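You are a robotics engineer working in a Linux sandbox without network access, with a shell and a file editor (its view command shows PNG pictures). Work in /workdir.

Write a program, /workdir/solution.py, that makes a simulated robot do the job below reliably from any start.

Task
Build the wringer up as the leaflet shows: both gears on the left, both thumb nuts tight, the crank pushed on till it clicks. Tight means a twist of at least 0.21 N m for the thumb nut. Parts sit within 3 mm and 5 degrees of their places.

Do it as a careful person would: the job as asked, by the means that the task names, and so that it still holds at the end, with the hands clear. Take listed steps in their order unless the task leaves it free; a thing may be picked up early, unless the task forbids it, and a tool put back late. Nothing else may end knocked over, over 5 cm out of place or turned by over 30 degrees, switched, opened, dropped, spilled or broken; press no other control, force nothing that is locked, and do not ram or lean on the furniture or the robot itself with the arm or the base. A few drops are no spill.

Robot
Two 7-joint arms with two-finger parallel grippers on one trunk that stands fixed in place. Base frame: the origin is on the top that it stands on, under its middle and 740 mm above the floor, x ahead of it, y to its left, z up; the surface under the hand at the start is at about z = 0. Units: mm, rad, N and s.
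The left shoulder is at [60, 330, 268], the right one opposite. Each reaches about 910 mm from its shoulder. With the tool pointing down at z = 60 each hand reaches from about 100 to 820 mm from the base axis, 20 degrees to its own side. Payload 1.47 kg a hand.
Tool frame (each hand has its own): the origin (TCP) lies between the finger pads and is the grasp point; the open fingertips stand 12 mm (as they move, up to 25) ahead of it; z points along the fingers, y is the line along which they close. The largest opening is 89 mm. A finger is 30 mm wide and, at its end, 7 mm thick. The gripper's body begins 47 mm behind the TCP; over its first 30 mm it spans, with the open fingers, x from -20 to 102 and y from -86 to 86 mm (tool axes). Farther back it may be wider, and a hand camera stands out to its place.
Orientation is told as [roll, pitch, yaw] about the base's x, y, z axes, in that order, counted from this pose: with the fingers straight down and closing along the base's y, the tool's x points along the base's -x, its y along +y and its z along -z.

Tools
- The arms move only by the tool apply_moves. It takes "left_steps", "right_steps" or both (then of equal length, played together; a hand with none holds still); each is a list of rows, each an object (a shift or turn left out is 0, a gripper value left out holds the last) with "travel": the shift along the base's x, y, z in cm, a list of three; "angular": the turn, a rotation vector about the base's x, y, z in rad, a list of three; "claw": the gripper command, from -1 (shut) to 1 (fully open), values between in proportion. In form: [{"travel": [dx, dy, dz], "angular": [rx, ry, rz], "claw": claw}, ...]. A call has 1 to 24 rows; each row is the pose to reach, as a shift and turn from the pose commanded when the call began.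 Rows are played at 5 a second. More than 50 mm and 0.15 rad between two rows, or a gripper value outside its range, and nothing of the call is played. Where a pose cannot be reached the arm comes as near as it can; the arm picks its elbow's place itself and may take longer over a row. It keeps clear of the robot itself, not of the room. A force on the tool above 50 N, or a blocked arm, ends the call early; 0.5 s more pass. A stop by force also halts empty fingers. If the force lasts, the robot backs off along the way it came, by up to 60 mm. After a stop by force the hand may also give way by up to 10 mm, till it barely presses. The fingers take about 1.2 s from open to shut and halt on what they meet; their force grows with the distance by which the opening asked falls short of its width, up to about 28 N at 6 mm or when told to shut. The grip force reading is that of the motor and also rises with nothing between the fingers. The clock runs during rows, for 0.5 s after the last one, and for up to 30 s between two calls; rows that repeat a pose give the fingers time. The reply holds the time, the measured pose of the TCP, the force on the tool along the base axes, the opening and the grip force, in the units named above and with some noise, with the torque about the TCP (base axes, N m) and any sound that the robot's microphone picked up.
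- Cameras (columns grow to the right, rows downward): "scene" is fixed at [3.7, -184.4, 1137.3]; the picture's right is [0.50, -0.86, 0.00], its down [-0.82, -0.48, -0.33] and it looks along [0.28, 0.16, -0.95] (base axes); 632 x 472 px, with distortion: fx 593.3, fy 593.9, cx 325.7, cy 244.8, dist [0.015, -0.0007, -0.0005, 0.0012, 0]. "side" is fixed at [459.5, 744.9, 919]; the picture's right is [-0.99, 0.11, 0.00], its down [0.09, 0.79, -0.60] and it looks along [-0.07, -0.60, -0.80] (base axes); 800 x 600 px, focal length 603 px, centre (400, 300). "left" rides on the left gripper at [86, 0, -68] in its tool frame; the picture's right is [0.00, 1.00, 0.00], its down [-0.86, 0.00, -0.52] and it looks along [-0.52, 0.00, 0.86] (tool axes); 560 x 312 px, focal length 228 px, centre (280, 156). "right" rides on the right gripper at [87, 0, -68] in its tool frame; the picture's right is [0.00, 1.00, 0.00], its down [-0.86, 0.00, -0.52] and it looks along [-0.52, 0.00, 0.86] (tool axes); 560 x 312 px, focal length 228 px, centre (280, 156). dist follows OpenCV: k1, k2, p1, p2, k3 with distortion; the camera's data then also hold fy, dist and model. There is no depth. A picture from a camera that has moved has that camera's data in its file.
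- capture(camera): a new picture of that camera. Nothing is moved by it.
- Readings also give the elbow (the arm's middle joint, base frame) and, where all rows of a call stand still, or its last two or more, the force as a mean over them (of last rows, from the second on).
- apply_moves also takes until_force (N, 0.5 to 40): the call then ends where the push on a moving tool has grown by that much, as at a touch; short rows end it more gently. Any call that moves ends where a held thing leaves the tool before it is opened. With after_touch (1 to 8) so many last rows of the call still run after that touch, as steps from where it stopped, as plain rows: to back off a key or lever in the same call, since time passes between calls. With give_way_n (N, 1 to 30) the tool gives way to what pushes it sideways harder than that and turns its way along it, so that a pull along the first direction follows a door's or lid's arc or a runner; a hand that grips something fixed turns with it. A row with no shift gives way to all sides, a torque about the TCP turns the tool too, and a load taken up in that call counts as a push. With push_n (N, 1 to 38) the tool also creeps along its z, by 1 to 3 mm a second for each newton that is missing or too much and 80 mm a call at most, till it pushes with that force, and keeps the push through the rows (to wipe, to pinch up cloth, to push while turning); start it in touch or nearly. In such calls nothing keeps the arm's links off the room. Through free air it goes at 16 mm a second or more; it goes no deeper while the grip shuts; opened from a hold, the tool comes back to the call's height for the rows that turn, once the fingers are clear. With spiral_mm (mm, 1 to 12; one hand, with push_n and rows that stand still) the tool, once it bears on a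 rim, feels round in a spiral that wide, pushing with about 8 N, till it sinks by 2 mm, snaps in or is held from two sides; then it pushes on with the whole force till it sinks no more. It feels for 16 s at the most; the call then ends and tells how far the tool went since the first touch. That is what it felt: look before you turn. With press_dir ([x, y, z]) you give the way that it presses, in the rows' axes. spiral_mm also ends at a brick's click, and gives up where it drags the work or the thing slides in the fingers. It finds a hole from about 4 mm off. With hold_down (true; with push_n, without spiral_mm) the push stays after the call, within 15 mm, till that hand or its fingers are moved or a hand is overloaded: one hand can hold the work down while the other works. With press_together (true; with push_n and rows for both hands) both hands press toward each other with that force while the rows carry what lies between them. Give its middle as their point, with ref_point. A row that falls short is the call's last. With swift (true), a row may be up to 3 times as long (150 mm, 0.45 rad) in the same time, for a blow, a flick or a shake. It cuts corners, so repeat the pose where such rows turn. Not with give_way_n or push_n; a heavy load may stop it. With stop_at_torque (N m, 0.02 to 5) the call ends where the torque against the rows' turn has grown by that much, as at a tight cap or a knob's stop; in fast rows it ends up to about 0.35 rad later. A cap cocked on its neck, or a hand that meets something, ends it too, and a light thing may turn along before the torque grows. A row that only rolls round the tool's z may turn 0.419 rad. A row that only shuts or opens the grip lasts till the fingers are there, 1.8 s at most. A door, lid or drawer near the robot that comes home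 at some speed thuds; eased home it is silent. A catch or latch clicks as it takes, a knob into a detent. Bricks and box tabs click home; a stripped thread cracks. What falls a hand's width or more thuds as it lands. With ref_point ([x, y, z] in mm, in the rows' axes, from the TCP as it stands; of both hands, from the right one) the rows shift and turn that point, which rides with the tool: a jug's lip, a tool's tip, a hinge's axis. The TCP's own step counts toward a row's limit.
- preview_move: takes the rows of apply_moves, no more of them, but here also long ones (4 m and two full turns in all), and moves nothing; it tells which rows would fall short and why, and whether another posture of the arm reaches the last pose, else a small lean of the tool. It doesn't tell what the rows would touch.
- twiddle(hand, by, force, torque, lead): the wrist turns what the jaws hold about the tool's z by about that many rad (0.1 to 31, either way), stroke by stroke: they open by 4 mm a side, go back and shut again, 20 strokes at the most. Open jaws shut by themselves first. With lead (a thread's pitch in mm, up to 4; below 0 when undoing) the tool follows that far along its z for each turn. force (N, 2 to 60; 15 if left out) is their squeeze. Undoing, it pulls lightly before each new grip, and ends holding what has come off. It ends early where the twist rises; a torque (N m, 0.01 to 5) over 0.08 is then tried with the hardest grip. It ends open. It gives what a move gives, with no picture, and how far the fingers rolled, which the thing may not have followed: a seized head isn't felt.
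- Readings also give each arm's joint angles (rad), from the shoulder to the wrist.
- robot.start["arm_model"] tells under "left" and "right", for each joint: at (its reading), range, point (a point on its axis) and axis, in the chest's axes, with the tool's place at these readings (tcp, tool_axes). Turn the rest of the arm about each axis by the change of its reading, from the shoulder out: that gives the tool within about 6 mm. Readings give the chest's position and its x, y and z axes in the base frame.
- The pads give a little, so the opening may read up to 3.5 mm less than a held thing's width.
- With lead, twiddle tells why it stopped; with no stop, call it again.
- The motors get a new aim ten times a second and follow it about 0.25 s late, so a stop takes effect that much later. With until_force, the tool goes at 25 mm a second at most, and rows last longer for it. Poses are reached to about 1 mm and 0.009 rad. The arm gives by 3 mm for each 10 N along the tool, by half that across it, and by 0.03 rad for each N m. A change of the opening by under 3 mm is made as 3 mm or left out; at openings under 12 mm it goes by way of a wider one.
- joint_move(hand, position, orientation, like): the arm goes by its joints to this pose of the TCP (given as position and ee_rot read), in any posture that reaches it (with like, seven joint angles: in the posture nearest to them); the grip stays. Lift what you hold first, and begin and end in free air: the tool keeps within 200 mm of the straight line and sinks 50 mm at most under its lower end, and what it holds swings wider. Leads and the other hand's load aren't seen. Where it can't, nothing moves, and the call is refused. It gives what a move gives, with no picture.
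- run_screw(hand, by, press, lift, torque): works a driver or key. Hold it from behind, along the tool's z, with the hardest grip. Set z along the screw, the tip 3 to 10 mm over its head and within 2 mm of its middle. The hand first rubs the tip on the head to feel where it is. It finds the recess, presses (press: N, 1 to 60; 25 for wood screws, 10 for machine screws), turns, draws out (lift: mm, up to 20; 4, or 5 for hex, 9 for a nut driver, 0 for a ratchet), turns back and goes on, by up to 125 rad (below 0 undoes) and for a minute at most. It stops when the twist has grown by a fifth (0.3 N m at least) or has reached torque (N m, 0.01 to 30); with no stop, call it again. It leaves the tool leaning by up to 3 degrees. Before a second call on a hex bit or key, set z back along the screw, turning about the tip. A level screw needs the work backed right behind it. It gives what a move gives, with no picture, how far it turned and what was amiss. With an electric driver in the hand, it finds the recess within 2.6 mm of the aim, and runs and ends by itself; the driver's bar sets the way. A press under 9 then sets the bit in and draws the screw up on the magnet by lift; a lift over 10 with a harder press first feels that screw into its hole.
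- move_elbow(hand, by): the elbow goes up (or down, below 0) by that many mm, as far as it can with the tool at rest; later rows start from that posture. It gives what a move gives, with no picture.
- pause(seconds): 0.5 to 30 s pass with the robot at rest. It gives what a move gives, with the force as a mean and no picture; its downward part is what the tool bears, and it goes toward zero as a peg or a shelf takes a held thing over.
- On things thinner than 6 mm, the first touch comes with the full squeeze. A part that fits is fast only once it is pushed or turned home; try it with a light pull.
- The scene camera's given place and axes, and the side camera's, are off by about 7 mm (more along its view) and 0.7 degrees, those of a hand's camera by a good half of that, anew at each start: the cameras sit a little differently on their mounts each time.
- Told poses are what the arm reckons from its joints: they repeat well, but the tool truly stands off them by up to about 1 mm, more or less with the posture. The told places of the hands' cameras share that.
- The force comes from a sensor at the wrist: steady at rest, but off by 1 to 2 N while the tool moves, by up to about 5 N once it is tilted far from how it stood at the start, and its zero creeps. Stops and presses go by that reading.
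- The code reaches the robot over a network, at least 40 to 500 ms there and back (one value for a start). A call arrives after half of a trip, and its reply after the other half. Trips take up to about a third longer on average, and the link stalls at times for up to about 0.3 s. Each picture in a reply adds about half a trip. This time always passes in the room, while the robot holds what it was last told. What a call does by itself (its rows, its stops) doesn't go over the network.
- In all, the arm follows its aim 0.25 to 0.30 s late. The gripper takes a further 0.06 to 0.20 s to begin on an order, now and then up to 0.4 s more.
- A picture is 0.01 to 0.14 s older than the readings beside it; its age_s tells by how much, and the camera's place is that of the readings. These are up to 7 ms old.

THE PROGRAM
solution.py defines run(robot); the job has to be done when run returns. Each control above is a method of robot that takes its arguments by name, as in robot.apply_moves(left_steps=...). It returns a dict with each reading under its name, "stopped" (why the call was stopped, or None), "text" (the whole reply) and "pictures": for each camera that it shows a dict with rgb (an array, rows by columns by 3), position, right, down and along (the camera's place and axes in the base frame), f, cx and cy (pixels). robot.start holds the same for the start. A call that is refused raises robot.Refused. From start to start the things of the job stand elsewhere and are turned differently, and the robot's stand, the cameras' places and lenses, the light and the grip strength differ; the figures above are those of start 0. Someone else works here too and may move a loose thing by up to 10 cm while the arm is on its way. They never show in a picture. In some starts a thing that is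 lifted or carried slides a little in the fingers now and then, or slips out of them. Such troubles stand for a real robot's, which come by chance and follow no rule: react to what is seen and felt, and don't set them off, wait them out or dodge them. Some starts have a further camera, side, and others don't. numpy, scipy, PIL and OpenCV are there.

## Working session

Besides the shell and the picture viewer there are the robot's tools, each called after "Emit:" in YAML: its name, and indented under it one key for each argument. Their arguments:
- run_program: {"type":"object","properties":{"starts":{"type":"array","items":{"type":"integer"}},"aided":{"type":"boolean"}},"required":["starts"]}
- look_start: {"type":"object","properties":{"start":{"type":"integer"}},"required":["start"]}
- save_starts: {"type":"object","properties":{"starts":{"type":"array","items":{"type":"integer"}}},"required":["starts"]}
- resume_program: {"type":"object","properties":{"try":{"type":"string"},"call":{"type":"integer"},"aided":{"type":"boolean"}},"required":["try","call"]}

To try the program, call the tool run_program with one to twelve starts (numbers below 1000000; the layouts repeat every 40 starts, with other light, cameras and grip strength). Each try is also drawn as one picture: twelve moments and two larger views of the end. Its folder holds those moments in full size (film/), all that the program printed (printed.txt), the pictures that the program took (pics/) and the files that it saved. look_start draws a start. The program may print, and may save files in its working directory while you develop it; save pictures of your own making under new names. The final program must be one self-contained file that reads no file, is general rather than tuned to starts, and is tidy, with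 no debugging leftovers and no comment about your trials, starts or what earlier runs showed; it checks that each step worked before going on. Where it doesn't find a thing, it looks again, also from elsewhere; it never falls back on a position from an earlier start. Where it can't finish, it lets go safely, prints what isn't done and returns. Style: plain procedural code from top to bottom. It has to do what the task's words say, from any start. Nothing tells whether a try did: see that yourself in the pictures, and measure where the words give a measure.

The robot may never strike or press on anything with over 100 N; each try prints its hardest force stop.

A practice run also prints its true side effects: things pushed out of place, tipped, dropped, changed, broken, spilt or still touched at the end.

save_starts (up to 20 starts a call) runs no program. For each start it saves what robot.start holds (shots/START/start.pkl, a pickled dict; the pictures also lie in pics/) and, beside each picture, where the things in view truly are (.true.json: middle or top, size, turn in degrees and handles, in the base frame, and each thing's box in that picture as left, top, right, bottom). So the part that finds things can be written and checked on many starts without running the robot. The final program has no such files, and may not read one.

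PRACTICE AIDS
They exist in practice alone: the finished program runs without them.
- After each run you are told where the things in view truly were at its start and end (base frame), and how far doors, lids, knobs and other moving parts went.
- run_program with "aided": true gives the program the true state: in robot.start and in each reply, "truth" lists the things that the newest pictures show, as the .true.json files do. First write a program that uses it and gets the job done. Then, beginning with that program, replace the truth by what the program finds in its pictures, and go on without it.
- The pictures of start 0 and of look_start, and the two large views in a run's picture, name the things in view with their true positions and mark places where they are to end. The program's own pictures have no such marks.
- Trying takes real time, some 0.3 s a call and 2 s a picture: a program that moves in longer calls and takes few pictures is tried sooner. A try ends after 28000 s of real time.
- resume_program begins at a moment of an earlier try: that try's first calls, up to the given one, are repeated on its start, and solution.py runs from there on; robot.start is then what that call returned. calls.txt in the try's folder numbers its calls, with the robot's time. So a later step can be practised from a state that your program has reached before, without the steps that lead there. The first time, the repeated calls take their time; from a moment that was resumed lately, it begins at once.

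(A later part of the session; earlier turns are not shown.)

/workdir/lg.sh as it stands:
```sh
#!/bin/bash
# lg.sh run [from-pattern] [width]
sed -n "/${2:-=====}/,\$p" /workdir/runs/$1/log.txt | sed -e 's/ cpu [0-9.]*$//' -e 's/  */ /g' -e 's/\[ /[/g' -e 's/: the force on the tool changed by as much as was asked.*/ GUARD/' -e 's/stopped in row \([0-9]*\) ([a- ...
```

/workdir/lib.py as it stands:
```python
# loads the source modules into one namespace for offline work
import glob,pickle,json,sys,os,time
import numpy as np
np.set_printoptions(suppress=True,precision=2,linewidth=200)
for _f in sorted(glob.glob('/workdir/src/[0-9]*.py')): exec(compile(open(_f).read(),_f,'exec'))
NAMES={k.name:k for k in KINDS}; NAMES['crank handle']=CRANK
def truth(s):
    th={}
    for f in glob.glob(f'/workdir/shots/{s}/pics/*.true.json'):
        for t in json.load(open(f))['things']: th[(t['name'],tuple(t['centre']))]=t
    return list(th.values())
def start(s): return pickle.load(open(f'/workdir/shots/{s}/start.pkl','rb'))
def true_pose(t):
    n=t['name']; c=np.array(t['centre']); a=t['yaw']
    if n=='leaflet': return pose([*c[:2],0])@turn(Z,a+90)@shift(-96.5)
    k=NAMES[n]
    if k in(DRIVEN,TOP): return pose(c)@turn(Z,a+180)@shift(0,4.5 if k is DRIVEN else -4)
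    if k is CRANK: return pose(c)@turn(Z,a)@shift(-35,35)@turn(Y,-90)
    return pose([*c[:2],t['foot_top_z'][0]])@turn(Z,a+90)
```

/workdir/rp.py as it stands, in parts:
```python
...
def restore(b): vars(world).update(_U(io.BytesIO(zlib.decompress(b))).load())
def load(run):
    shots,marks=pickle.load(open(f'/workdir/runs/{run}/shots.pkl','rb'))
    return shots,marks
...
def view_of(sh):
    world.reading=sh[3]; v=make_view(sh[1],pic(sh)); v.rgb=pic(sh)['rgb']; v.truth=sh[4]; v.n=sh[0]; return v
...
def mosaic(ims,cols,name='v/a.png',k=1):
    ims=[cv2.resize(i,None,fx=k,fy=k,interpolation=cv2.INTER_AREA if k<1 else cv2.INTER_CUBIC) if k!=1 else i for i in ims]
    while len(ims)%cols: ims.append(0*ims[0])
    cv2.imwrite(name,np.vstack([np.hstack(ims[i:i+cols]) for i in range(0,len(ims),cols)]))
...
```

Emit:
run_program:
  starts: [40,43,45,46,50,53]
  aided: true

```text
start 40: the program ran to its end; ended at 3019 s after 1406 calls; force stops 0; side effects: wr board0 was dropped, not set down; wr board1 was dropped, not set down; wr nut0 was dropped, not set down; wr bar was dropped, not set down; picture: runs/017_start40/film.png
truly, at the start (base frame, mm): drip pan middle [414.0, -258.0, 10.0], turned -69.0 degrees; bearing fork middle [448.0, -40.0, 25.0], turned 86.0 degrees; bearing fork middle [186.0, -142.0, 25.0], turned -163.0 degrees; driven roller middle [249.0, 361.0, 30.0], turned -180.0 degrees; top roller middle [323.0, 369.0, 30.0], turned -180.0 degrees; pressure block middle [132.0, -26.0, 11.0], turned -48.0 degrees; pressure block middle [412.0, -394.0, 11.0], turned 91.0 degrees; pressure spring middle [221.0, -44.0, 9.0], turned 98.0 degrees; pressure spring middle [269.0, -296.0, 9.0], turned 94.0 degrees; top bar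 middle [530.0, -285.0, 17.0], turned -90.0 degrees; feed board middle [416.0, 381.0, 16.0], turned -91.0 degrees; feed board middle [482.0, 375.0, 16.0], turned -90.0 degrees; thumb nut middle [130.0, -206.0, 7.0], turned -62.0 degrees; thumb nut middle [171.0, -294.0, 7.0], turned 136.0 degrees; crank handle middle [589.0, 391.0, 12.0], turned -10.0 degrees; leaflet middle [646.0, 88.0, 133.0], turned -90.0 degrees
truly, at the end (base frame, mm): drip pan middle [341.0, 49.0, 20.0], turned -90.0 degrees; bearing fork middle [340.0, 161.0, 101.0], turned 90.0 degrees; bearing fork middle [340.0, -60.0, 101.0], turned 90.0 degrees; driven roller middle [340.0, 46.0, 88.0], turned 180.0 degrees; top roller middle [341.0, 54.0, 124.0], turned 0.0 degrees; pressure block middle [340.0, 160.0, 141.0], turned 90.0 degrees; pressure block middle [340.0, -60.0, 141.0], turned 89.0 degrees; pressure spring middle [338.0, -60.0, 150.0], turned -93.0 degrees; pressure spring middle [338.0, 160.0, 150.0], turned 157.0 degrees; top bar middle [340.0, 51.0, 166.0], turned -90.0 degrees; feed board middle [434.0, 339.0, 20.0], turned -87.0 degrees; feed board middle [480.0, 367.0, 16.0], turned -91.0 degrees; thumb nut middle [137.0, -303.0, 13.0], turned -150.0 degrees; thumb nut middle [360.0, 160.0, 178.0], turned -48.0 degrees; crank handle middle [210.0, 179.0, 34.0], turned -88.0 degrees; milk hopper middle [445.0, 745.0, 34.0], turned -90.0 degrees
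drip pan: dropped on purpose
left bearing fork: dropped on purpose
right bearing fork: dropped on purpose
driven roller: dropped on purpose
top roller: dropped on purpose
left pressure block: dropped on purpose
right pressure block: dropped on purpose
right pressure block: the pressure block does not lie as it was seen
solution.py:1967: RuntimeWarning: invalid value encountered in arccos
  _wrap('pick_up', lambda r, m, p, plan: f'{p.kind.name} {plan.hand} sup {p.support:.2f} moved {(p.pose - m)[:3, 3]} width {p.width} cost {plan.cost:.1f} lean {np.degrees(np.arccos(-plan.path[0][2, 2])):.0f}', lambda p, plan: p.pose)
right pressure block: the pressure block does not lie as it was seen
left spring: dropped on purpose
right spring: dropped on purpose
top bar: dropped on purpose
left thumb nut: dropped on purpose
left thumb nut: no clear way for the left arm
left thumb nut: the left hand does not reach the thumb nut
right thumb nut: the left hand does not reach the thumb nut
right thumb nut: the left hand does not reach the thumb nut
right thumb nut: the right hand does not reach the thumb nut
right thumb nut: the left hand does not reach the thumb nut
right thumb nut: the left hand does not reach the thumb nut
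right thumb nut: the left hand does not reach the thumb nut
right thumb nut: the left hand does not reach the thumb nut
right thumb nut: the right hand does not reach the thumb nut
right thumb nut: the right hand does not reach the thumb nut
right thumb nut: the left hand does not reach the thumb nut
near feed board: dropped on purpose
near feed board: the feed board was not caught
far feed board: dropped on purpose
crank: dropped on purpose

start 43: the program ran to its end; ended at 6548 s after 3335 calls; force stops 0; side effects: wr fork1 was dropped, not set down; wr low was dropped, not set down; wr bar was dropped, not set down; wr nut0 was dropped, not set down; wr board0 was dropped, not set down; picture: runs/017_start43/film.png
truly, at the start (base frame, mm): drip pan middle [373.0, -430.0, 10.0], turned -97.0 degrees; bearing fork middle [70.0, -455.0, 25.0], turned -177.0 degrees; bearing fork middle [231.0, -345.0, 25.0], turned 114.0 degrees; driven roller middle [199.0, 211.0, 30.0], turned -180.0 degrees; top roller middle [273.0, 219.0, 30.0], turned -180.0 degrees; pressure block middle [193.0, -399.0, 11.0], turned -164.0 degrees; pressure block middle [379.0, -267.0, 11.0], turned 169.0 degrees; pressure spring middle [170.0, -109.0, 9.0], turned 48.0 degrees; pressure spring middle [193.0, -267.0, 9.0], turned 90.0 degrees; top bar middle [480.0, -435.0, 17.0], turned -90.0 degrees; feed board middle [347.0, 234.0, 16.0], turned -94.0 degrees; feed board middle [436.0, 256.0, 16.0], turned -86.0 degrees; thumb nut middle [249.0, -408.0, 7.0], turned -163.0 degrees; thumb nut middle [177.0, -464.0, 7.0], turned 97.0 degrees; crank handle middle [574.0, 216.0, 12.0], turned -3.0 degrees; leaflet middle [592.0, -65.0, 133.0], turned -91.0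 degrees
truly, at the end (base frame, mm): drip pan middle [290.0, -100.0, 20.0], turned 90.0 degrees; bearing fork middle [290.0, 11.0, 101.0], turned -90.0 degrees; bearing fork middle [290.0, -210.0, 101.0], turned -90.0 degrees; driven roller middle [290.0, -104.0, 88.0], turned 180.0 degrees; top roller middle [316.0, 186.0, 18.0], turned -3.0 degrees; pressure block middle [125.0, -396.0, 11.0], turned -159.0 degrees; pressure block middle [449.0, -276.0, 11.0], turned -20.0 degrees; pressure spring middle [174.0, -144.0, 8.0], turned -90.0 degrees; pressure spring middle [192.0, -267.0, 9.0], turned 91.0 degrees; top bar middle [474.0, -411.0, 17.0], turned -91.0 degrees; feed board middle [391.0, 144.0, 16.0], turned -86.0 degrees; feed board middle [418.0, -16.0, 4.0], turned -91.0 degrees; thumb nut middle [350.0, -285.0, 13.0], turned -45.0 degrees; thumb nut middle [244.0, -286.0, 7.0], turned 96.0 degrees; crank handle middle [573.0, 119.0, 15.0], turned 81.0 degrees; milk hopper middle [395.0, 595.0, 34.0], turned -90.0 degrees
e
solution.py:1967: RuntimeWarning: invalid value encountered in arccos
  _wrap('pick_up', lambda r, m, p, plan: f'{p.kind.name} {plan.hand} sup {p.support:.2f} moved {(p.pose - m)[:3, 3]} width {p.width} cost {plan.cost:.1f} lean {np.degrees(np.arccos(-plan.path[0][2, 2])):.0f}', lambda p, plan: p.pose)
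right spring: no way was found to bring the right spring to its place
right spring: no way was found to bring the right spring to its place
right spring: no way was found to bring the right spring to its place
right spring: no way was found to bring the right spring to its place
right spring: no way was found to bring the right spring to its place
right spring: no way was found to bring the right spring to its place
right spring: no way was found to bring the right spring to its place
right spring: no way was found to bring the right spring to its place
right spring: no way was found to bring the right spring to its place
top bar: dropped on purpose
left thumb nut: dropped on purpose
right thumb nut: dropped on purpose
right thumb nut: the thumb nut does not lie as it was seen
right thumb nut: no way was found to bring the right thumb nut to its place
right thumb nut: no way was found to bring the right thumb nut to its place
right thumb nut: no way was found to bring the right thumb nut to its place
right thumb nut: no way was found to bring the right thumb nut to its place
right thumb nut: no way was found to bring the right thumb nut to its place
right thumb nut: no way was found to bring the right thumb nut to its place
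right thumb nut: no way was found to bring the right thumb nut to its place
right thumb nut: no way was found to bring the right thumb nut to its place
near feed board: the feed board was not caught
near feed board: no way was found to bring the near feed board to its place
near feed board: dropped on purpose
far feed board: dropped on purpose
far feed board: no way was found to bring the far feed board to its place
crank: dropped on purpose
crank: no way was found to bring the crank to its place
crank: no way was found to bring the crank to its place
crank: no way was found to bring the crank to its place
crank: no way was found to bring the crank to its place
crank: no way was found to bring the crank to its place
crank: no way was found to bring the crank to its place
crank: no way was found to bring the crank to its place
crank: no way was found to bring the crank to its place
crank: no way was found to bring the crank to its place

start 45: the program ran to its end; ended at 2212 s after 1275 calls; force stops 0; side effects: wr spring0 on the floor; wr crank on the floor; wr low was dropped, not set down; wr fork1 was dropped, not set down; wr bar was dropped, not set down; picture: runs/017_start45/film.png
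truly, at the start (base frame, mm): drip pan middle [401.0, -547.0, 10.0], turned -68.0 degrees; bearing fork middle [203.0, -210.0, 25.0], turned 141.0 degrees; bearing fork middle [424.0, -687.0, 25.0], turned -125.0 degrees; driven roller middle [249.0, 61.0, 30.0], turned -180.0 degrees; top roller middle [323.0, 69.0, 30.0], turned -180.0 degrees; pressure block middle [202.0, -371.0, 11.0], turned -143.0 degrees; pressure block middle [249.0, -462.0, 11.0], turned 44.0 degrees; pressure spring middle [117.0, -667.0, 9.0], turned 96.0 degrees; pressure spring middle [147.0, -554.0, 9.0], turned 133.0 degrees; top bar middle [530.0, -585.0, 17.0], turned -90.0 degrees; feed board middle [410.0, 76.0, 16.0], turned -95.0 degrees; feed board middle [482.0, 75.0, 16.0], turned -90.0 degrees; thumb nut middle [228.0, -598.0, 7.0], turned -109.0 degrees; thumb nut middle [221.0, -657.0, 7.0], turned 49.0 degrees; crank handle middle [636.0, 74.0, 12.0], turned 4.0 degrees
truly, at the end (base frame, mm): drip pan middle [340.0, -250.0, 20.0], turned -90.0 degrees; bearing fork middle [340.0, -140.0, 101.0], turned 90.0 degrees; bearing fork middle [340.0, -360.0, 101.0], turned 90.0 degrees; driven roller middle [340.0, -254.0, 88.0], turned -180.0 degrees; top roller middle [340.0, -246.0, 124.0], turned -180.0 degrees; pressure block middle [340.0, -140.0, 141.0], turned -90.0 degrees; pressure block middle [340.0, -360.0, 141.0], turned 90.0 degrees; pressure spring middle [106.0, -658.0, -731.0], turned -87.0 degrees; pressure spring middle [342.0, -140.0, 150.0], turned -166.0 degrees; top bar middle [528.0, -593.0, 17.0], turned -85.0 degrees; feed board middle [412.0, 66.0, 16.0], turned -98.0 degrees; feed board middle [476.0, 72.0, 16.0], turned -90.0 degrees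; thumb nut middle [228.0, -597.0, 7.0], turned -107.0 degrees; thumb nut middle [32.0, -411.0, 13.0], turned -55.0 degrees; crank handle middle [432.0, -159.0, -728.0], turned 179.0 degrees; cream spout middle [449.0, 621.0, 24.0], turned -20.0 degrees
drip pan: dropped on purpose
left bearing fork: dropped on purpose
right bearing fork: dropped on purpose
driven roller: dropped on purpose
driven roller: the driven roller left the left hand
driven roller: the driven roller has slid too far in the fingers
top roller: dropped on purpose
left pressure block: dropped on purpose
right pressure block: dropped on purpose
left spring: dropped on purpose
right spring: the pressure spring was not found
right spring: not found again
right spring: not found again
right spring: not found again
right spring: not found again
right spring: not found again
right spring: not found again
right spring: not found again
right spring: not found again
right spring: not found again
top bar: dropped on purpose
left thumb nut: the thumb nut left the right hand
right thumb nut: the right hand does not reach the thumb nut
right thumb nut: the right hand does not reach the thumb nut
right thumb nut: the right hand does not reach the thumb nut
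right thumb nut: the right hand does not reach the thumb nut
right thumb nut: no way was found to bring the right thumb nut to its place
right thumb nut: no way was found to bring the right thumb nut to its place
right thumb nut: no way was found to bring the right thumb nut to its place
right thumb nut: no way was found to bring the right thumb nut to its place
right thumb nut: no way was found to bring the right thumb nut to its place
right thumb nut: no way was found to bring the right thumb nut to its place
near feed board: dropped on purpose
far feed board: dropped on purpose
far feed board: the feed board left the right hand
crank: dropped on purpose
crank: the crank was not found
crank: not found again
crank: not found again
crank: not found again
crank: not found again
crank: not found again
crank: not found again
crank: not found again
crank: not found again

start 46: the program ran to its end; ended at 2978 s after 1514 calls; force stops 0; side effects: wr fork1 was dropped, not set down; wr nut0 was dropped, not set down; wr pan was dropped, not set down; wr bar was dropped, not set down; picture: runs/017_start46/film.png
truly, at the start (base frame, mm): drip pan middle [398.0, -254.0, 10.0], turned -90.0 degrees; bearing fork middle [377.0, -114.0, 25.0], turned -100.0 degrees; bearing fork middle [436.0, -119.0, 25.0], turned -137.0 degrees; driven roller middle [249.0, 361.0, 30.0], turned -180.0 degrees; top roller middle [323.0, 369.0, 30.0], turned -180.0 degrees; pressure block middle [187.0, -368.0, 11.0], turned 80.0 degrees; pressure block middle [261.0, -309.0, 11.0], turned -175.0 degrees; pressure spring middle [180.0, -187.0, 9.0], turned -166.0 degrees; pressure spring middle [395.0, -433.0, 9.0], turned 29.0 degrees; top bar middle [532.0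, -284.0, 17.0], turned -84.0 degrees; feed board middle [388.0, 376.0, 16.0], turned -88.0 degrees; feed board middle [482.0, 375.0, 16.0], turned -90.0 degrees; thumb nut middle [174.0, -129.0, 7.0], turned -160.0 degrees; thumb nut middle [288.0, -175.0, 7.0], turned 105.0 degrees; crank handle middle [601.0, 356.0, 12.0], turned 20.0 degrees; leaflet middle [649.0, 70.0, 133.0], turned -90.0 degrees
truly, at the end (base frame, mm): 
r to its place
driven roller: no way was found to bring the driven roller to its place
driven roller: no way was found to bring the driven roller to its place
driven roller: no way was found to bring the driven roller to its place
driven roller: no way was found to bring the driven roller to its place
driven roller: no way was found to bring the driven roller to its place
driven roller: no way was found to bring the driven roller to its place
driven roller: no way was found to bring the driven roller to its place
top roller: the top roller does not lie as it was seen
top roller: no way was found to bring the top roller to its place
top roller: no way was found to bring the top roller to its place
top roller: no way was found to bring the top roller to its place
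top roller: no way was found to bring the top roller to its place
top roller: no way was found to bring the top roller to its place
top roller: no way was found to bring the top roller to its place
top roller: no way was found to bring the top roller to its place
top roller: no way was found to bring the top roller to its place
top roller: no way was found to bring the top roller to its place
left pressure block: dropped on purpose
right pressure block: dropped on purpose
left spring: dropped on purpose
right spring: dropped on purpose
top bar: the top bar left the right hand
top bar: the top bar left the right hand
top bar: dropped on purpose
left thumb nut: the thumb nut left the left hand
left thumb nut: dropped on purpose
right thumb nut: dropped on purpose
right thumb nut: the left hand does not reach the thumb nut
right thumb nut: the left hand does not reach the thumb nut
near feed board: dropped on purpose
far feed board: dropped on purpose
far feed board: no way was found to bring the far feed board to its place
far feed board: no way was found to bring the far feed board to its place
far feed board: no way was found to bring the far feed board to its place
far feed board: no way was found to bring the far feed board to its place
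far feed board: no way was found to bring the far feed board to its place
far feed board: no way was found to bring the far feed board to its place
far feed board: no way was found to bring the far feed board to its place
far feed board: no way was found to bring the far feed board to its place
far feed board: no way was found to bring the far feed board to its place
crank: dropped on purpose
crank: the crank left the left hand
crank: no clear way for the left arm

start 50: the program ran to its end; ended at 3895 s after 1934 calls; force stops 1, the hardest at 55 N; side effects: wr spring0 on the floor; wr nut1 on the floor; wr bar was dropped, not set down; wr fork0 was dropped, not set down; wr pan was dropped, not set down; wr nut1 was dropped, not set down; picture: runs/017_start50/film.png
truly, at the start (base frame, mm): drip pan middle [402.0, -302.0, 10.0], turned -80.0 degrees; bearing fork middle [458.0, -114.0, 25.0], turned 146.0 degrees; bearing fork middle [163.0, -83.0, 25.0], turned -36.0 degrees; driven roller middle [249.0, 261.0, 30.0], turned -180.0 degrees; top roller middle [323.0, 269.0, 30.0], turned -180.0 degrees; pressure block middle [219.0, -352.0, 11.0], turned 80.0 degrees; pressure block middle [279.0, -411.0, 11.0], turned 22.0 degrees; pressure spring middle [275.0, -462.0, 9.0], turned 9.0 degrees; pressure spring middle [67.0, -427.0, 9.0], turned -18.0 degrees; top bar middle [530.0, -385.0, 17.0], turned -90.0 degrees; feed board middle [397.0, 282.0, 16.0], turned -89.0 degrees; feed board middle [478.0, 266.0, 16.0], turned -95.0 degrees; thumb nut middle [242.0, -265.0, 7.0], turned -96.0 degrees; thumb nut middle [415.0, -485.0, 7.0], turned 118.0 degrees; crank handle middle [589.0, 292.0, 12.0], turned -25.0 degrees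; leaflet middle [642.0, -23.0, 133.0], turned -88.0 degrees
truly, at the end (base frame, mm): drip pan middle [340.0, -49.0, 20.0], turned -90.0 degrees; bearing fork middle [321.0, -96.0, 26.0], turned -135.0 degrees; bearing fork middle [340.0, 60.0, 101.0], turned 89.0 degrees; driven roller middle [285.0, 242.0, 41.0], turned 0.0 degrees; top roller middle [322.0, 269.0, 30.0], turned -180.0 degrees; pressure block middle [212.0, -199.0, 11.0], turned 176.0 degrees; pressure block middle [216.0, -311.0, 11.0], turned 169.0 degrees; pressure spring middle [245.0, 431.0, -732.0], turned 96.0 degrees; pressure spring middle [211.0, -130.0, 9.0], turned -21.0 degrees; top bar middle [532.0, -380.0, 17.0], turned -89.0 degrees; feed board middle [453.0, -25.0, 4.0], turned -90.0 degrees; feed board middle [482.0, 265.0, 16.0], turned -95.0 degrees; thumb nut middle [198.0, -224.0, 13.0], turned 156.0 degrees; thumb nut middle [549.0, 1413.0, -727.0], turned -64.0 degrees; crank handle middle [211.0, 44.0, 34.0], turned -43.0 degrees; milk hopper middle [445.0, 645.0, 34.0], turned -90.0 degrees
driven roller: no way was found to bring the driven roller to its place
driven roller: no way was found to bring the driven roller to its place
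driven roller: no way was found to bring the driven roller to its place
driven roller: no way was found to bring the driven roller to its place
driven roller: no way was found to bring the driven roller to its place
driven roller: no way was found to bring the driven roller to its place
driven roller: no way was found to bring the driven roller to its place
driven roller: no way was found to bring the driven roller to its place
top roller: the top roller does not lie as it was seen
top roller: no way was found to bring the top roller to its place
top roller: no way was found to bring the top roller to its place
top roller: no way was found to bring the top roller to its place
top roller: no way was found to bring the top roller to its place
top roller: no way was found to bring the top roller to its place
top roller: no way was found to bring the top roller to its place
top roller: no way was found to bring the top roller to its place
top roller: no way was found to bring the top roller to its place
top roller: no way was found to bring the top roller to its place
left pressure block: dropped on purpose
right pressure block: dropped on purpose
right pressure block: the left hand does not reach the pressure block
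right pressure block: the left hand does not reach the pressure block
right pressure block: the left hand does not reach the pressure block
right pressure block: the left hand does not reach the pressure block
left spring: dropped on purpose
right spring: the pressure spring was not found
right spring: not found again
right spring: not found again
right spring: not found again
right spring: not found again
right spring: not found again
right spring: not found again
right spring: not found again
right spring: not found again
right spring: not found again
top bar: dropped on purpose
left thumb nut: dropped on purpose
right thumb nut: dropped on purpose
right thumb nut: the thumb nut was not found
right thumb nut: not found again
right thumb nut: not found again
right thumb nut: not found again
right thumb nut: not found again
right thumb nut: not found again
right thumb nut: not found again
right thumb nut: not found again
right thumb nut: not found again
near feed board: dropped on purpose
far feed board: dropped on purpose
far feed board: the feed board does not lie as it was seen
crank: dropped on purpose

start 53: the program ran to its end; ended at 3512 s after 1928 calls; force stops 0; side effects: wr crank on the floor; wr fork0 was dropped, not set down; wr high was dropped, not set down; wr board1 was dropped, not set down; wr pan was dropped, not set down; picture: runs/017_start53/film.png
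truly, at the start (base frame, mm): drip pan middle [359.0, -241.0, 10.0], turned -91.0 degrees; bearing fork middle [122.0, 35.0, 25.0], turned -61.0 degrees; bearing fork middle [230.0, -240.0, 25.0], turned -41.0 degrees; driven roller middle [199.0, 411.0, 30.0], turned -180.0 degrees; top roller middle [273.0, 419.0, 30.0], turned -180.0 degrees; pressure block middle [191.0, -173.0, 11.0], turned 134.0 degrees; pressure block middle [257.0, -83.0, 11.0], turned -30.0 degrees; pressure spring middle [193.0, 89.0, 9.0], turned -162.0 degrees; pressure spring middle [129.0, -106.0, 9.0], turned -89.0 degrees; top bar middle [478.0, -235.0, 17.0], turned -89.0 degrees; feed board middle [343.0, 419.0, 16.0], turned -92.0 degrees; feed board middle [427.0, 424.0, 16.0], turned -88.0 degrees; thumb nut middle [78.0, -208.0, 7.0], turned -127.0 degrees; thumb nut middle [165.0, -368.0, 7.0], turned -162.0 degrees; crank handle middle [618.0, 401.0, 12.0], turned 26.0 degrees; leaflet middle [580.0, 117.0, 133.0], turned -90.0 degrees
truly, at the end (base frame, mm): 
drip pan: the drip pan does not lie as it was seen
drip pan: dropped on purpose
left bearing fork: dropped on purpose
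right bearing fork: the bearing fork was not found
right bearing fork: not found again
right bearing fork: not found again
right bearing fork: not found again
right bearing fork: not found again
right bearing fork: not found again
right bearing fork: not found again
right bearing fork: not found again
right bearing fork: not found again
right bearing fork: not found again
driven roller: dropped on purpose
top roller: dropped on purpose
top roller: the top roller was not found
top roller: not found again
top roller: not found again
top roller: not found again
top roller: not found again
top roller: not found again
top roller: not found again
top roller: not found again
top roller: not found again
left pressure block: dropped on purpose
right pressure block: dropped on purpose
right pressure block: no way was found to bring the right pressure block to its place
left spring: dropped on purpose
right spring: dropped on purpose
top bar: dropped on purpose
left thumb nut: the left hand does not reach the thumb nut
left thumb nut: dropped on purpose
right thumb nut: dropped on purpose
near feed board: dropped on purpose
far feed board: dropped on purpose
crank: dropped on purpose
crank: the crank was not found
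crank: not found again
crank: not found again
crank: not found again
crank: not found again
crank: not found again
crank: not found again
crank: not found again
crank: not found again
```

```bash
cd /workdir; for s in 40 43 45 46 50 53; do echo "--- $s"; grep -E "DROP|FAILED|claim|inspect" runs/017_start$s/log.txt | sed -e 's/  */ /g' -e 's/ cpu.*//' -e 's/\[ /[/g' | awk '/DROP/{printf "\n%s",$0; n=0; next} /claim/{if(n++==0) {sub(/.*TRUTH/,""); printf " -> %s",$0}; next} /inspect/{printf " OK"; next} /FAILED/{printf " **FAILED %s %s %s %s",$1,$4,$5,$6}' | sed -e 's/\.0\b//g' | cut -c1-210; echo; done
```

```text
--- 40

[144 330] DROP drip pan tilt 0 pace 20 from [298.9 -224.9 146.3] ->  [([426, -255, 10], -71, 0)] OK
[197 425] DROP bearing fork tilt 0 pace 0 from [186.7 -142.4 159.7] OK ->  [([187, -142, 25], -163, 0)]
[255 537] DROP bearing fork tilt 30 pace 20 from [311.9 -167.1 126.8] ->  [([195, -256, 18], -175, 90)] OK
[389 817] DROP driven roller tilt 0 pace 10 from [266.8 306.3 157.5] ->  [([165, 343, 18], -168, 90)] OK
[470 970] DROP top roller tilt -8 pace 10 from [316.9 311. 150.9] ->  [([321, 355, 30], 0, 90)] OK
[527 1075] DROP pressure block tilt 0 pace 0 from [411.3 -395.3 143.6] OK ->  [([400, -395, 11], 88, 0)]
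[589 1189] DROP pressure block tilt -30 pace 20 from [476.1 -311.9 118.2] ->  [([393, -367, 12], 48, 90)] OK
[759 1528] DROP pressure spring tilt 30 pace 0 from [227.6 -56.3 166.6] OK ->  [([427, -258, 9], -60, 0)]
[847 1703] DROP pressure spring tilt 0 pace 20 from [315.9 -213.6 129.2] ->  [([396, -246, 9], -93, 0)] OK
[903 1803] DROP top bar tilt 0 pace 20 from [524.8 -166.2 147.2] ->  [([528, -253, 17], -89, 0)] OK
[964 1917] DROP thumb nut tilt 0 pace 20 from [149.2 -88.1 141.6] ->  [([210, -206, 7], 136, 0)] OK **FAILED [1142 right thumb nut
[1158 2533] DROP feed board tilt 0 pace 20 from [367.3 340.8 163.4] ->  [([479, 368, 16], -92, 0)]
[1236 2677] DROP feed board tilt 0 pace 35 from [552.3 224.4 159.7] ->  [([434, 340, 21], -86, 8)]
[1283 2765] DROP crank tilt 0 pace 10 from [537.1 373.2 132.5] ->  [([589, 384, 12], -107, 90)]

--- 43

[151 310] DROP drip pan tilt 0 pace 20 from [448.1 -335.4 108.1] ->  [([457, -407, 32], -82, 0)] OK
[278 532] DROP bearing fork tilt -30 pace 10 from [180.2 -302. 181.6] OK ->  [([102, -152, 12], -73, 90)]
[339 648] DROP bearing fork tilt 0 pace 10 from [162.9 -150.1 123.3] ->  [([104, -166, 12], -96, 90)] OK
[493 932] DROP driven roller tilt 0 pace 0 from [198.4 214.1 144.3] ->  [([198, 211, 30], 180, 90)] OK
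[550 1021] DROP top roller tilt -8 pace 35 from [448.1 103.9 159.3] ->  [([316, 186, 18], -3, 90)] **FAILED [605 top roller the
[623 1130] DROP pressure block tilt 0 pace 10 from [393.5 -208.9 142.1] ->  [([193, -399, 11], -164, 0)]
[678 1227] DROP pressure block tilt -30 pace 0 from [433.1 -256.7 159.4] ->  [([447, -276, 11], -20, 0)]
[735 1331] DROP pressure spring tilt 0 pace 0 from [170.1 -109.2 127.3] ->  [([192, -267, 9], 91, 0)]
[801 1457] DROP pressure spring tilt 55 pace 10 from [236.6 -115.6 117.1] ->  [([162, -79, 8], 109, 90)] **FAILED [1667 right spring the
[1684 3266] DROP top bar tilt 0 pace 20 from [388.1 -362. 161.7] ->  [([474, -412, 17], -91, 0)]
[1737 3354] DROP thumb nut tilt -55 pace 10 from [222.8 -349.9 163.4] ->  [([245, -285, 7], 96, 0)]
[1918 3687] DROP thumb nut tilt -55 pace 35 from [253.5 -363.7 140.7] ->  [([151, -385, 13], -11, 90)] **FAILED [2754 right thumb nut
[2794 5565] DROP feed board tilt 0 pace 20 from [313.7 158.7 151.2] ->  [([416, -5, 15], -90, 5)]
[2872 5703] DROP feed board tilt 0 pace 35 from [399.3 8.8 125.3] ->  [([390, 144, 16], -86, 2)]
[2947 5844] DROP crank tilt 0 pace 0 from [573.8 226.6 119.6] ->  [([573, 119, 15], 81, 88)] **FAILED [3327 crank the crank

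--- 45

[149 293] DROP drip pan tilt 8 pace 35 from [235.8 -422.6 137.8] ->  [([414, -509, 10], -56, 0)] OK
[203 377] DROP bearing fork tilt -30 pace 35 from [409.3 -464.9 159.6] OK ->  [([444, -341, 18], -142, 90)]
[266 508] DROP bearing fork tilt 30 pace 20 from [476.8 -245.7 116.2] ->  [([495, -378, 12], 124, 90)] OK
[408 747] DROP driven roller tilt 0 pace 0 from [255. 59.5 167.3] ->  [([260, 72, 40], 12, 84)] OK
[525 962] DROP top roller tilt 0 pace 0 from [322.6 68. 132.3] ->  [([321, 70, 30], 180, 90)] OK
[586 1056] DROP pressure block tilt 0 pace 20 from [186.3 -374.3 137.5] ->  [([246, -433, 11], 135, 0)] OK
[680 1223] DROP pressure block tilt 30 pace 0 from [182.3 -459.8 111.2] ->  [([150, -405, 11], 170, 0)] OK
[766 1360] DROP pressure spring tilt -55 pace 10 from [170.6 -619.2 156.5] OK **FAILED [886 right spring the
[901 1584] DROP top bar tilt 8 pace 0 from [530.9 -589.6 171.5] ->  [([528, -593, 17], -85, 0)] **FAILED [1044 right thumb nut
[1060 1886] DROP feed board tilt -8 pace 10 from [503.8 23.5 134.6] ->  [([410, 76, 16], -95, 0), ([409, 76, 16], -96, 0)]
[1100 1950] DROP feed board tilt 8 pace 10 from [429.2 25.1 130.2] ->  [([474, 73, 16], -89, 0)]
[1169 2050] DROP crank tilt 0 pace 10 from [576.8 90.2 162.2] ->  [([32, -411, 13], -55, 90)] **FAILED [1270 crank the crank

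--- 46

[160 327] DROP drip pan tilt 0 pace 20 from [462.3 -150.8 162.1] ->  [([434, -233, 10], -83, 0)] OK
[217 431] DROP bearing fork tilt 55 pace 20 from [395.6 -38.2 182.5] OK ->  [([497, -85, 12], -136, 90)]
[274 531] DROP bearing fork tilt 30 pace 20 from [411.6 -0.7 160. ] ->  [([504, -43, 12], 82, 90)] **FAILED [366 right bearing fork
[382 760] DROP driven roller tilt 0 pace 10 from [229.3 305.1 145.8] ->  [([285, 340, 41], 0, 90)] **FAILED [497 driven roller the **FAILED [613 top roller the
[629 1254] DROP pressure block tilt 0 pace 35 from [422.7 -176.3 106.7] ->  [([187, -368, 11], 79, 0)]
[668 1326] DROP pressure block tilt 0 pace 20 from [175.1 -251.3 109.2] ->  [([242, -332, 9], 39, 131)]
[789 1568] DROP pressure spring tilt -30 pace 20 from [219.3 -60.5 161.1] ->  [([395, -433, 9], 31, 0)]
[829 1643] DROP pressure spring tilt -55 pace 35 from [261.1 -244.4 145.1] ->  [([261, -149, 9], 179, 0)]
[954 1854] DROP top bar tilt 0 pace 0 from [538.9 -282.6 127.4] ->  [([539, -284, 17], -86, 0)]
[1020 1960] DROP thumb nut tilt 0 pace 10 from [218.1 -89.2 108.3] ->  [([323, 369, 30], -180, 90)]
[1074 2060] DROP thumb nut tilt 30 pace 35 from [360.2 30.6 135.3] ->  []
[1202 2375] DROP feed board tilt 0 pace 10 from [466.4 317.8 124.5] ->  []
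[1241 2443] DROP feed board tilt 0 pace 0 from [387.4 377.9 116.3] ->  [] **FAILED [1306 far feed board
[1321 2609] DROP crank tilt 0 pace 0 from [597.6 365.4 147.8] ->  []

--- 50

[160 354] DROP drip pan tilt 8 pace 0 from [402.9 -298.1 140.1] ->  [([440, -285, 10], -91, 0)] OK
[242 496] DROP bearing fork tilt -30 pace 10 from [402.5 -91.7 184.2] OK ->  [([279, -411, 11], 22, 0)] **FAILED [390 right bearing fork
[405 797] DROP driven roller tilt 0 pace 10 from [218.8 209.8 133.4] ->  [([285, 242, 41], 0, 90)] **FAILED [722 driven roller the **FAILED [967 top roller the
[985 2038] DROP pressure block tilt 0 pace 35 from [129.7 -161.7 139.7] ->  [([279, -411, 11], 21, 0)]
[1023 2100] DROP pressure block tilt 0 pace 10 from [290.2 -341.9 152.6] ->  [([189, -265, 11], 34, 0)]
[1184 2444] DROP pressure spring tilt -30 pace 35 from [265.3 -252.5 118.8] ->  [([210, -130, 9], -21, 0)] **FAILED [1358 right spring the
[1373 2797] DROP top bar tilt 8 pace 0 from [531.6 -382.4 148.8] ->  [([531, -380, 17], -89, 0)]
[1424 2890] DROP thumb nut tilt 0 pace 10 from [222.9 -207.4 154.7] ->  [([415, -485, 7], 118, 0), ([416, -485, 7], 116, 0)]
[1464 2962] DROP thumb nut tilt -30 pace 0 from [407.9 -479.9 135.6] ->  [([212, -199, 11], 176, 0)] **FAILED [1664 right thumb nut
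[1680 3395] DROP feed board tilt -8 pace 10 from [372.5 232.2 139. ] ->  [([478, 266, 16], -95, 0), ([479, 266, 16], -95, 0)]
[1717 3456] DROP feed board tilt 0 pace 0 from [480.5 266.4 133.7] ->  [([378, 274, 14], -81, 165)]
[1867 3755] DROP crank tilt 0 pace 20 from [476.1 253.8 135.9] ->  [([624, 328, 12], -53, 90)]

--- 53
 ->  [([364, -155, 10], -90, 0)]
[175 325] DROP drip pan tilt 8 pace 0 from [364.2 -151.3 149.3] ->  [([380, -148, 10], -96, 0)] OK
[235 435] DROP bearing fork tilt 0 pace 0 from [130.6 37.8 168. ] OK **FAILED [386 right bearing fork
[403 718] DROP driven roller tilt 0 pace 0 from [206.6 409.1 126.8] ->  [([198, 412, 30], 0, 90)]
[471 842] DROP top roller tilt 0 pace 0 from [285.6 416.1 180.5] **FAILED [735 top roller the
[753 1358] DROP pressure block tilt 0 pace 20 from [230.5 -60. 141.7] ->  [([257, -83, 11], -30, 0), ([258, -84, 11], -30, 0)]
[793 1425] DROP pressure block tilt 0 pace 0 from [259.8 -85.3 142.5] ->  [([238, -86, 9], -88, 131)]
[1009 1821] DROP pressure spring tilt 0 pace 10 from [240.1 50.9 121.8] ->  [([129, -106, 9], -89, 0), ([131, -107, 9], -89, 0)]
[1091 1978] DROP pressure spring tilt 30 pace 0 from [221.4 76.2 157.6] ->  [([420, -52, 11], 44, 180)]
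[1203 2182] DROP top bar tilt 0 pace 0 from [478.4 -235.5 119.8] ->  []
[1278 2309] DROP thumb nut tilt 0 pace 0 from [78.4 -208.3 91.6] ->  []
[1372 2497] DROP thumb nut tilt 0 pace 0 from [86.6 -197.1 108. ] ->  []
[1450 2639] DROP feed board tilt 0 pace 0 from [428.8 421.8 119.4] ->  []
[1545 2805] DROP feed board tilt 0 pace 10 from [365.5 418.8 136.1] ->  []
[1645 2985] DROP crank tilt -8 pace 10 from [561.7 381.5 126. ] **FAILED [1926 crank the crank
```

```bash
cd /workdir; for s in 45 46; do grep -B3 -A7 "left the tool" runs/017_start$s/log.txt | grep -E "pick_up|left the tool|claim|examine|^--" | sed -e 's/  */ /g' -e 's/ cpu.*//' -e 's/\[ /[/g' -e 's/the commanded pose.*//' | cut -c1-190; done; ./lg.sh 017_start45 "DROP driven" 190 | head -60
```

```text
[434 791] examine 0.60 [-0.1 -0.3 0.3]
[439 799] pick_up driven roller left sup 0.60 moved [-3.4 -0.7 0.3] width 35.7 cost 0.6 lean 12
[441 801] joint_move left [329.9, -200.5, 246.7] [-1.4, -0.9, -3.0] 0.0 | heard: thud / stopped (left hand): the held thing left the tool; 
[449 818] claim TRUTH [([112.0, -107.0, 18.0], -158.0, 90)]
[458 834] examine 0.97 [0.5 -0.3 -0. ]
[463 842] pick_up driven roller left sup 0.97 moved [0.5 -0.3 0. ] width 35.7 cost 0.6 lean 12
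--
[940 1639] examine 0.82 [-0.3 -0. 0.1]
[945 1647] pick_up thumb nut right sup 0.82 moved [1.4 0.5 0. ] width 27.0 cost 0.1 lean 0
[946 1647] apply_moves right [222.9, -656.8, 162.4] [1.3, -1.3, -0.9] 0.0 | heard: thud / stopped in row 11 (right hand): the held thing left the tool; 
[953 1659] examine 0.85 [-0.2 0.1 -0.1]
[958 1667] pick_up thumb nut right sup 0.85 moved [0.5 0.2 -0. ] width 27.7 cost 1.4 lean 0
[968 1683] claim TRUTH [([228.0, -598.0, 7.0], -109.0, 0), ([228.0, -597.0, 7.0], -107.0, 0)]
--
[1110 1962] claim TRUTH [([413.0, 65.0, 16.0], -98.0, 0)]
[1117 1972] examine 0.98 [-0.1 0.1 -0.6]
[1122 1978] apply_moves right [473.8, 74.9, 118.4] [0.6, -0.2, -0.7] 14.4 | stopped in row 5 (right hand): the held thing left the tool; 
[1129 1988] claim TRUTH [([475.0, 72.0, 16.0], -90.0, 0)]
[1139 2001] examine 0.98 [-0. 0.1 -0.6]
[874 1722] examine 0.99 [-0.4 -0.4 -0. ]
[879 1729] apply_moves right [533.7, -282.1, 119.0] [-0.3, -0.8, 0.2] 45.3 | heard: thud / stopped in row 5 (right hand): the held thing left the tool; 
[880 1731] joint_move right [533.7, -282.1, 118.7] [-0.2, -0.7, 0.5] 0.0 | stopped (right hand): the held thing left the tool; 
[887 1742] claim TRUTH [([537.0, -283.0, 17.0], -85.0, 0)]
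--
[910 1784] claim TRUTH [([438.0, -62.0, 8.0], -48.0, 90)]
[918 1796] examine 0.99 [-0.2 0. -0.1]
[922 1801] apply_moves right [536.7, -281.8, 51.7] [-0.1, -0.6, 0.5] 39.3 | stopped in row 3 (right hand): the held thing left the tool; 
[929 1814] claim TRUTH [([538.0, -283.0, 17.0], -84.0, 0)]
--
[1001 1930] examine 0.83 [0.1 0.3 -0. ]
[1005 1936] apply_moves left [287.2, -175.3, 46.2] [-0.9, -1.4, -0.3] 0.0 | stopped in row 3 (left hand): the held thing left the tool; 
[1012 1947] examine 0.80 [-0. 0.1 -0.2]
[1017 1956] pick_up thumb nut left sup 0.80 moved [-0.2 -0.1 -0. ] width 27.6 cost 0.2 lean 0
--
[1349 2664] examine 0.74 [-0.3 -0.2 -0. ]
[1354 2672] pick_up crank left sup 0.74 moved [0.6 0. 0. ] width 23.7 cost 0.0 lean 0
[1355 2672] joint_move left [654.0, 391.2, 188.4] [-0.3, 0.3, -1.0] 0.0 | stopped (left hand): the held thing left the tool; 
[1369 2700] claim TRUTH []
[408 747] DROP driven roller tilt 0 pace 0 from [255. 59.5 167.3]
[408 747] PRINT driven roller: dropped on purpose
[408 747] ===== driven roller
[418 763] identify 1 views at [257.5 80.9]: driven roller 0.61 [260.2 73.7 30.8] up [-0. 0. 1.]
[424 774] identify 2 views at [257.5 80.9]: driven roller 0.64 [260.8 73.5 30.6] up [-0. -0. 1.]
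[427 780] identify 3 views at [257.5 80.9]: driven roller 0.72 [261.7 74.1 31.4] up [-0. -0.1 1. ]
[427 780] claim TRUTH [([260.0, 72.0, 40.0], 12.0, 84)]
[427 780] find_again driven roller
[434 791] examine 0.60 [-0.1 -0.3 0.3]
[439 799] pick_up driven roller left sup 0.60 moved [-3.4 -0.7 0.3] width 35.7 cost 0.6 lean 12
[441 801] joint_move left [329.9, -200.5, 246.7] [-1.4, -0.9, -3.0] 0.0 | heard: thud / stopped (left hand): the held thing left the tool; the commanded pose is now the measured one
[441 802] PRINT driven roller: the driven roller left the left hand
[441 802] ===== driven roller
[449 818] identify 1 views at [117.5 -101.6]: driven roller 0.93 [112.6 -106.5 18.4] up [0. -0. 1.]
[449 818] claim TRUTH [([112.0, -107.0, 18.0], -158.0, 90)]
[449 818] find_again driven roller
[458 834] examine 0.97 [0.5 -0.3 -0. ]
[463 842] pick_up driven roller left sup 0.97 moved [0.5 -0.3 0. ] width 35.7 cost 0.6 lean 12
[464 844] route none
[464 844] route none
[464 844] route none
[464 844] route none
[464 844] route none
[464 844] route none
[464 844] route none
[464 844] route none
[464 844] route none
[465 877] post_watcher ['right', 'left'] cam [498. -147. 443.]
[468 878] mg 2 sup 0.89 change [0.1 1. 2.4 -19.2 -0.3 -0.5] at [-0. 0.9 225.1 -19.4 0. -0.4] ERR [0.8 -0.3 0.6] yaw 177.0 tilt 71
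[468 878] PRINT driven roller: the driven roller has slid too far in the fingers
[471 883] am left [115.9, -95.3, 73.8] [1.6, -2.5, -6.4] 35.7 | row 6 GUARD
[478 894] identify 1 views at [116.8 -105.7]: driven roller 0.91 [129.9 -97.9 18.2] up [-0. -0. 1.]
[478 894] claim TRUTH [([129.0, -99.0, 18.0], -164.0, 90)]
[478 894] put_down driven roller at [110.2 -91.8 34.3]
[478 894] ===== driven roller
[485 904] examine 0.96 [-0.3 -0.5 0.1]
[490 911] pick_up driven roller left sup 0.96 moved [0.3 -1.6 0.1] width 35.7 cost 0.2 lean 0
[492 919] post_watcher ['right', 'left'] cam [481. -154. 443.]
[495 920] mg 2 sup 0.97 change [-0.1 0.5 -0.3 0.1 -0.1 -0. ] at [-0.3 0.2 222.8 0.1 -0.2 0.1] ERR [0.7 0.7 -0.2] yaw -180.0 tilt 90
[500 927] mg 2 sup 0.92 change [0.6 -0.2 0.5 0.2 -0. -0. ] at [0.7 0.1 140.3 -0. 0.1 -0.3] ERR [0.6 0.6 0.3] yaw 177.0 tilt 90
[503 932] insert at [0.1 -0.4 88.8 -0.1 -0. 0.2] F [0.6, -0.4, 2.4]
[509 939] inspect [-0.6 -0.2 -0.5 0.3 -0. 0.2] sup 0.96 ERR [1.1 0.5 -0. ] yaw -180.0 tilt 90
[509 939] ===== top roller
[517 950] examine 0.96 [0.3 -0.5 0. ]
[522 958] pick_up top roller left sup 0.96 moved [-0.6 -1.6 0.2] width 36.1 cost 0.2 lean 0
[524 958] am left [322.6, 74.1, 148.0] [0.4, 0.2, -0.1] 50.2 | heard: thud
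[525 962] DROP top roller tilt 0 pace 0 from [322.6 68. 132.3]
[525 962] PRINT top roller: dropped on purpose
[525 962] ===== top roller
[534 977] identify 1 views at [322.5 70.9]: top roller 0.81 [322.7 70.9 30.7] up [0. -0. 1.]
[539 987] identify 2 views at [322.5 70.9]: top roller 0.86 [322.2 71. 30.6] up [0. -0. 1.]
[539 987] claim TRUTH [([321.0, 70.0, 30.0], 180.0, 90)]
[539 987] find_again top roller
[546 996] examine 0.95 [0. 0.1 0.1]
[551 1003] pick_up top roller left sup 0.95 moved [-0.7 -1.7 0.1] width 35.7 cost 0.2 lean 0
[554 1015] post_watcher ['right', 'left'] cam [289. -315. 431.]
[557 1016] mg 2 sup 0.88 change [0.4 1.7 -0.5 -0.1 -0.1 0.1] at [0.6 1.7 223.5 0.2 -0.1 -0.2] ERR [0.5 -0.3 0.5] yaw 180.0 tilt 90
[562 1023] mg 2 sup 0.83 change [0.4 0.2 -0.2 0.1 0. -0.1] at [0.7 0.2 140.1 -0.1 0.3 0.3] ERR [1.7 0.2 0. ] yaw -179.0 tilt 90
[565 1026] insert at [0.3 -1.1 124. 0.2 -0.2 -0. ] F [0.4, -1.5, 3.0]
[571 1033] inspect [-0.1 -1.1 -0.3 0.1 -0. 0.1] sup 0.89 ERR [1. 1. -0.] yaw 180.0 tilt 90
```

```bash
cd /workdir; cat > fv.py <<'E'
from rp import *
# fv.py run:call ... -> pictures with the map's parts, from the shot at or before that call
ims=[]
cache={}
for a in sys.argv[1:]:
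    run,n=a.split(':'); n=int(n)
    if run not in cache: cache={run:load('017_start'+run if len(run)<4 else run)}
    shots,marks=cache[run]; sh=[s for s in shots if s[0]<=n][-1]; m=[m for m in marks if m[1]>=sh[0]]; restore((m[0] if m else marks[-1])[2])
    v=view_of(sh); im=cv2.resize(v.rgb[...,::-1],None,fx=1.4,fy=1.4,interpolation=cv2.INTER_CUBIC); cv2.putText(im,a,(5,20),0,.7,(0,0,255),2); ims.append(im)
mosaic(ims,2)
E
./lg.sh 017_start43 "DROP top roller" 170 | head -12; ./lg.sh 017_start46 "DROP bearing fork tilt 30" 170 | head -12;  ./lg.sh 017_start46 "DROP driven" 170 | head -12; ./lg.sh 017_start46 "1241 2443. DROP" 170 | head -12; ./lg.sh 017_start53 "DROP bearing" 170 | grep -v -e mg -e route | head -30;  ./lg.sh 017_start53 "DROP top roller" 170 | head -12
```

```text
[550 1021] DROP top roller tilt -8 pace 35 from [448.1 103.9 159.3]
[550 1021] PRINT top roller: dropped on purpose
[550 1021] ===== top roller
[557 1032] identify 1 views at [315. 183.1]: top roller 0.89 [315.9 188.3 18.5] up [0. 0. 1.]
[557 1032] claim TRUTH [([316.0, 186.0, 18.0], -3.0, 90)]
[557 1032] find_again top roller
[557 1032] plan_relay False
[557 1032] PRINT top roller: no way was found to bring the top roller to its place
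[557 1032] ===== top roller
[563 1040] identify 1 views at [315. 185.6]: top roller 0.89 [316.2 188.4 18.5] up [0. 0. 1.]
[563 1040] claim TRUTH [([316.0, 186.0, 18.0], -3.0, 90)]
[563 1040] find_again top roller
[274 531] DROP bearing fork tilt 30 pace 20 from [411.6 -0.7 160. ]
[274 531] PRINT right bearing fork: dropped on purpose
[274 531] ===== right bearing fork
[281 542] identify 1 views at [515. -59.1]: bearing fork 0.68 [504.1 -41.7 11.3] up [-0. -1. 0.]
[286 554] identify 2 views at [515. -59.1]: bearing fork 0.79 [504.1 -41.7 10.9] up [0. -1. -0.]
[286 554] claim TRUTH [([504.0, -43.0, 12.0], 82.0, 90)]
[286 554] find_again bearing fork
[286 554] plan_relay False
[286 554] PRINT right bearing fork: no way was found to bring the right bearing fork to its place
[286 554] ===== right bearing fork
[292 567] identify 1 views at [512.5 -59.1]: pressure block 0.55 [496.6 -48.6 11.5] up [-0. -1. -0.]
[298 580] identify 2 views at [512.5 -59.1]: bearing fork 0.72 [503.7 -41.8 11.2] up [0. -1. 0.]
[382 760] DROP driven roller tilt 0 pace 10 from [229.3 305.1 145.8]
[382 760] PRINT driven roller: dropped on purpose
[382 760] ===== driven roller
[389 772] identify 1 views at [282.5 350.9]: driven roller 0.87 [284.5 342.4 31. ] up [0. 0. 1.]
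[389 772] claim TRUTH [([285.0, 340.0, 41.0], 0.0, 90)]
[389 772] find_again driven roller
[389 772] plan_relay False
[389 772] PRINT driven roller: no way was found to bring the driven roller to its place
[389 772] ===== driven roller
[395 781] identify 1 views at [282.5 348.4]: driven roller 0.88 [284.5 342.8 31. ] up [0. 0. 1.]
[395 781] claim TRUTH [([285.0, 340.0, 41.0], 0.0, 90)]
[398 786] identify 1 views at [415. 483.4]: bearing fork 0.36 [392.5 457.1 18. ] up [-1. 0. 0.]
[1241 2443] DROP feed board tilt 0 pace 0 from [387.4 377.9 116.3]
[1241 2443] PRINT far feed board: dropped on purpose
[1241 2443] ===== far feed board
[1250 2461] identify 1 views at [367.5 380.9]: feed board 0.85 [367.3 381. 10.9] up [-0.4 -0. 0.9]
[1255 2472] identify 2 views at [367.5 380.9]: feed board 0.92 [367.2 380.3 10.6] up [0.4 0. 0.9]
[1255 2472] claim TRUTH []
[1258 2478] identify 1 views at [477.5 353.4]: feed board 0.99 [477.1 353.5 14.6] up [0. -0. 1.]
[1258 2478] claim TRUTH []
[1258 2478] find_again feed board
[1258 2478] plan_relay False
[1258 2478] PRINT far feed board: no way was found to bring the far feed board to its place
[1258 2478] ===== far feed board
[235 435] DROP bearing fork tilt 0 pace 0 from [130.6 37.8 168. ]
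[235 435] PRINT left bearing fork: dropped on purpose
[235 435] ===== left bearing fork
[245 451] examine 0.95 [-0.3 -0.2 -0.4]
[250 459] pick_up bearing fork left sup 0.95 moved [-0.9 0.6 -0.4] width 23.2 cost 0.9 lean 20
[255 473] post_watcher ['right', 'left'] cam [61. 308. 335.]
[265 486] insert at [-0.2 109.9 74.8 0.8 -0.2 179.9] F [-1.2, 1.2, 5.3]
[271 492] inspect [0.6 -0.4 -1.2 -0.5 -0.4 -0.3] sup 0.60 ERR [0.9 -0.8 -0.2] yaw -90.0 tilt 0
[271 492] ===== right bearing fork
[308 555] identify 1 views at [285. 419.2]: pressure block 0.23 [280.8 404.1 11. ] up [0. -0. 1.]
[311 560] identify 1 views at [292.5 339.2]: thumb nut 0.22 [281.8 366. 13.7] up [-1. -0. -0.]
[314 564] identify 1 views at [292.5 444.2]: bearing fork 0.43 [280.1 420.2 18. ] up [-1. 0. 0.]
[319 576] identify 2 views at [292.5 444.2]: bearing fork 0.26 [280.6 419.7 17.9] up [-1. 0. -0.]
[350 628] identify 1 views at [287.5 344.2]: thumb nut 0.25 [282.6 369.9 13.7] up [-1. -0. -0.]
[383 683] identify 1 views at [285. 339.2]: pressure block 0.27 [287.7 332.2 11.5] up [-0. -1. -0.]
[386 687] identify 1 views at [285. 386.7]: pressure block 0.20 [277.3 373.1 11. ] up [-0. 0. 1.]
[386 687] PRINT right bearing fork: the bearing fork was not found
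[386 687] ===== right bearing fork
[386 687] PRINT right bearing fork: not found again
[386 687] ===== right bearing fork
[386 687] PRINT right bearing fork: not found again
[386 687] ===== right bearing fork
[386 687] PRINT right bearing fork: not found again
[386 687] ===== right bearing fork
[386 687] PRINT right bearing fork: not found again
[386 687] ===== right bearing fork
[386 687] PRINT right bearing fork: not found again
[386 687] ===== right bearing fork
[386 687] PRINT right bearing fork: not found again
[386 687] ===== right bearing fork
[471 842] DROP top roller tilt 0 pace 0 from [285.6 416.1 180.5]
[471 842] PRINT top roller: dropped on purpose
[471 842] ===== top roller
[480 858] identify 1 views at [257.5 429.2]: top roller 0.62 [262.3 411.4 30.5] up [0. 0. 1.]
[485 867] identify 2 views at [257.5 429.2]: top roller 0.52 [261.3 410.8 30.5] up [-0. 0. 1.]
[488 873] identify 3 views at [257.5 429.2]: top roller 0.44 [261.2 410.7 30.5] up [-0. 0. 1.]
[491 877] identify 1 views at [250. 469.2]: top roller 0.42 [257.9 436.9 30.6] up [-0. -0. 1.]
[494 883] identify 2 views at [250. 469.2]: top roller 0.40 [258.5 425.9 30.7] up [0. -0. 1.]
[499 893] identify 1 views at [240. 509.2]: top roller 0.38 [254.6 450.8 30.6] up [-0. 0. 1.]
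[504 904] identify 2 views at [240. 509.2]: top roller 0.34 [252.9 451.7 30.7] up [-0. -0. 1.]
[508 911] identify 1 views at [277.5 386.7]: bearing fork 0.42 [277.7 358.4 18. ] up [-1. 0. 0.]
[513 921] identify 2 views at [277.5 386.7]: bearing fork 0.26 [277.5 359.6 18. ] up [-1. 0. -0.]
```

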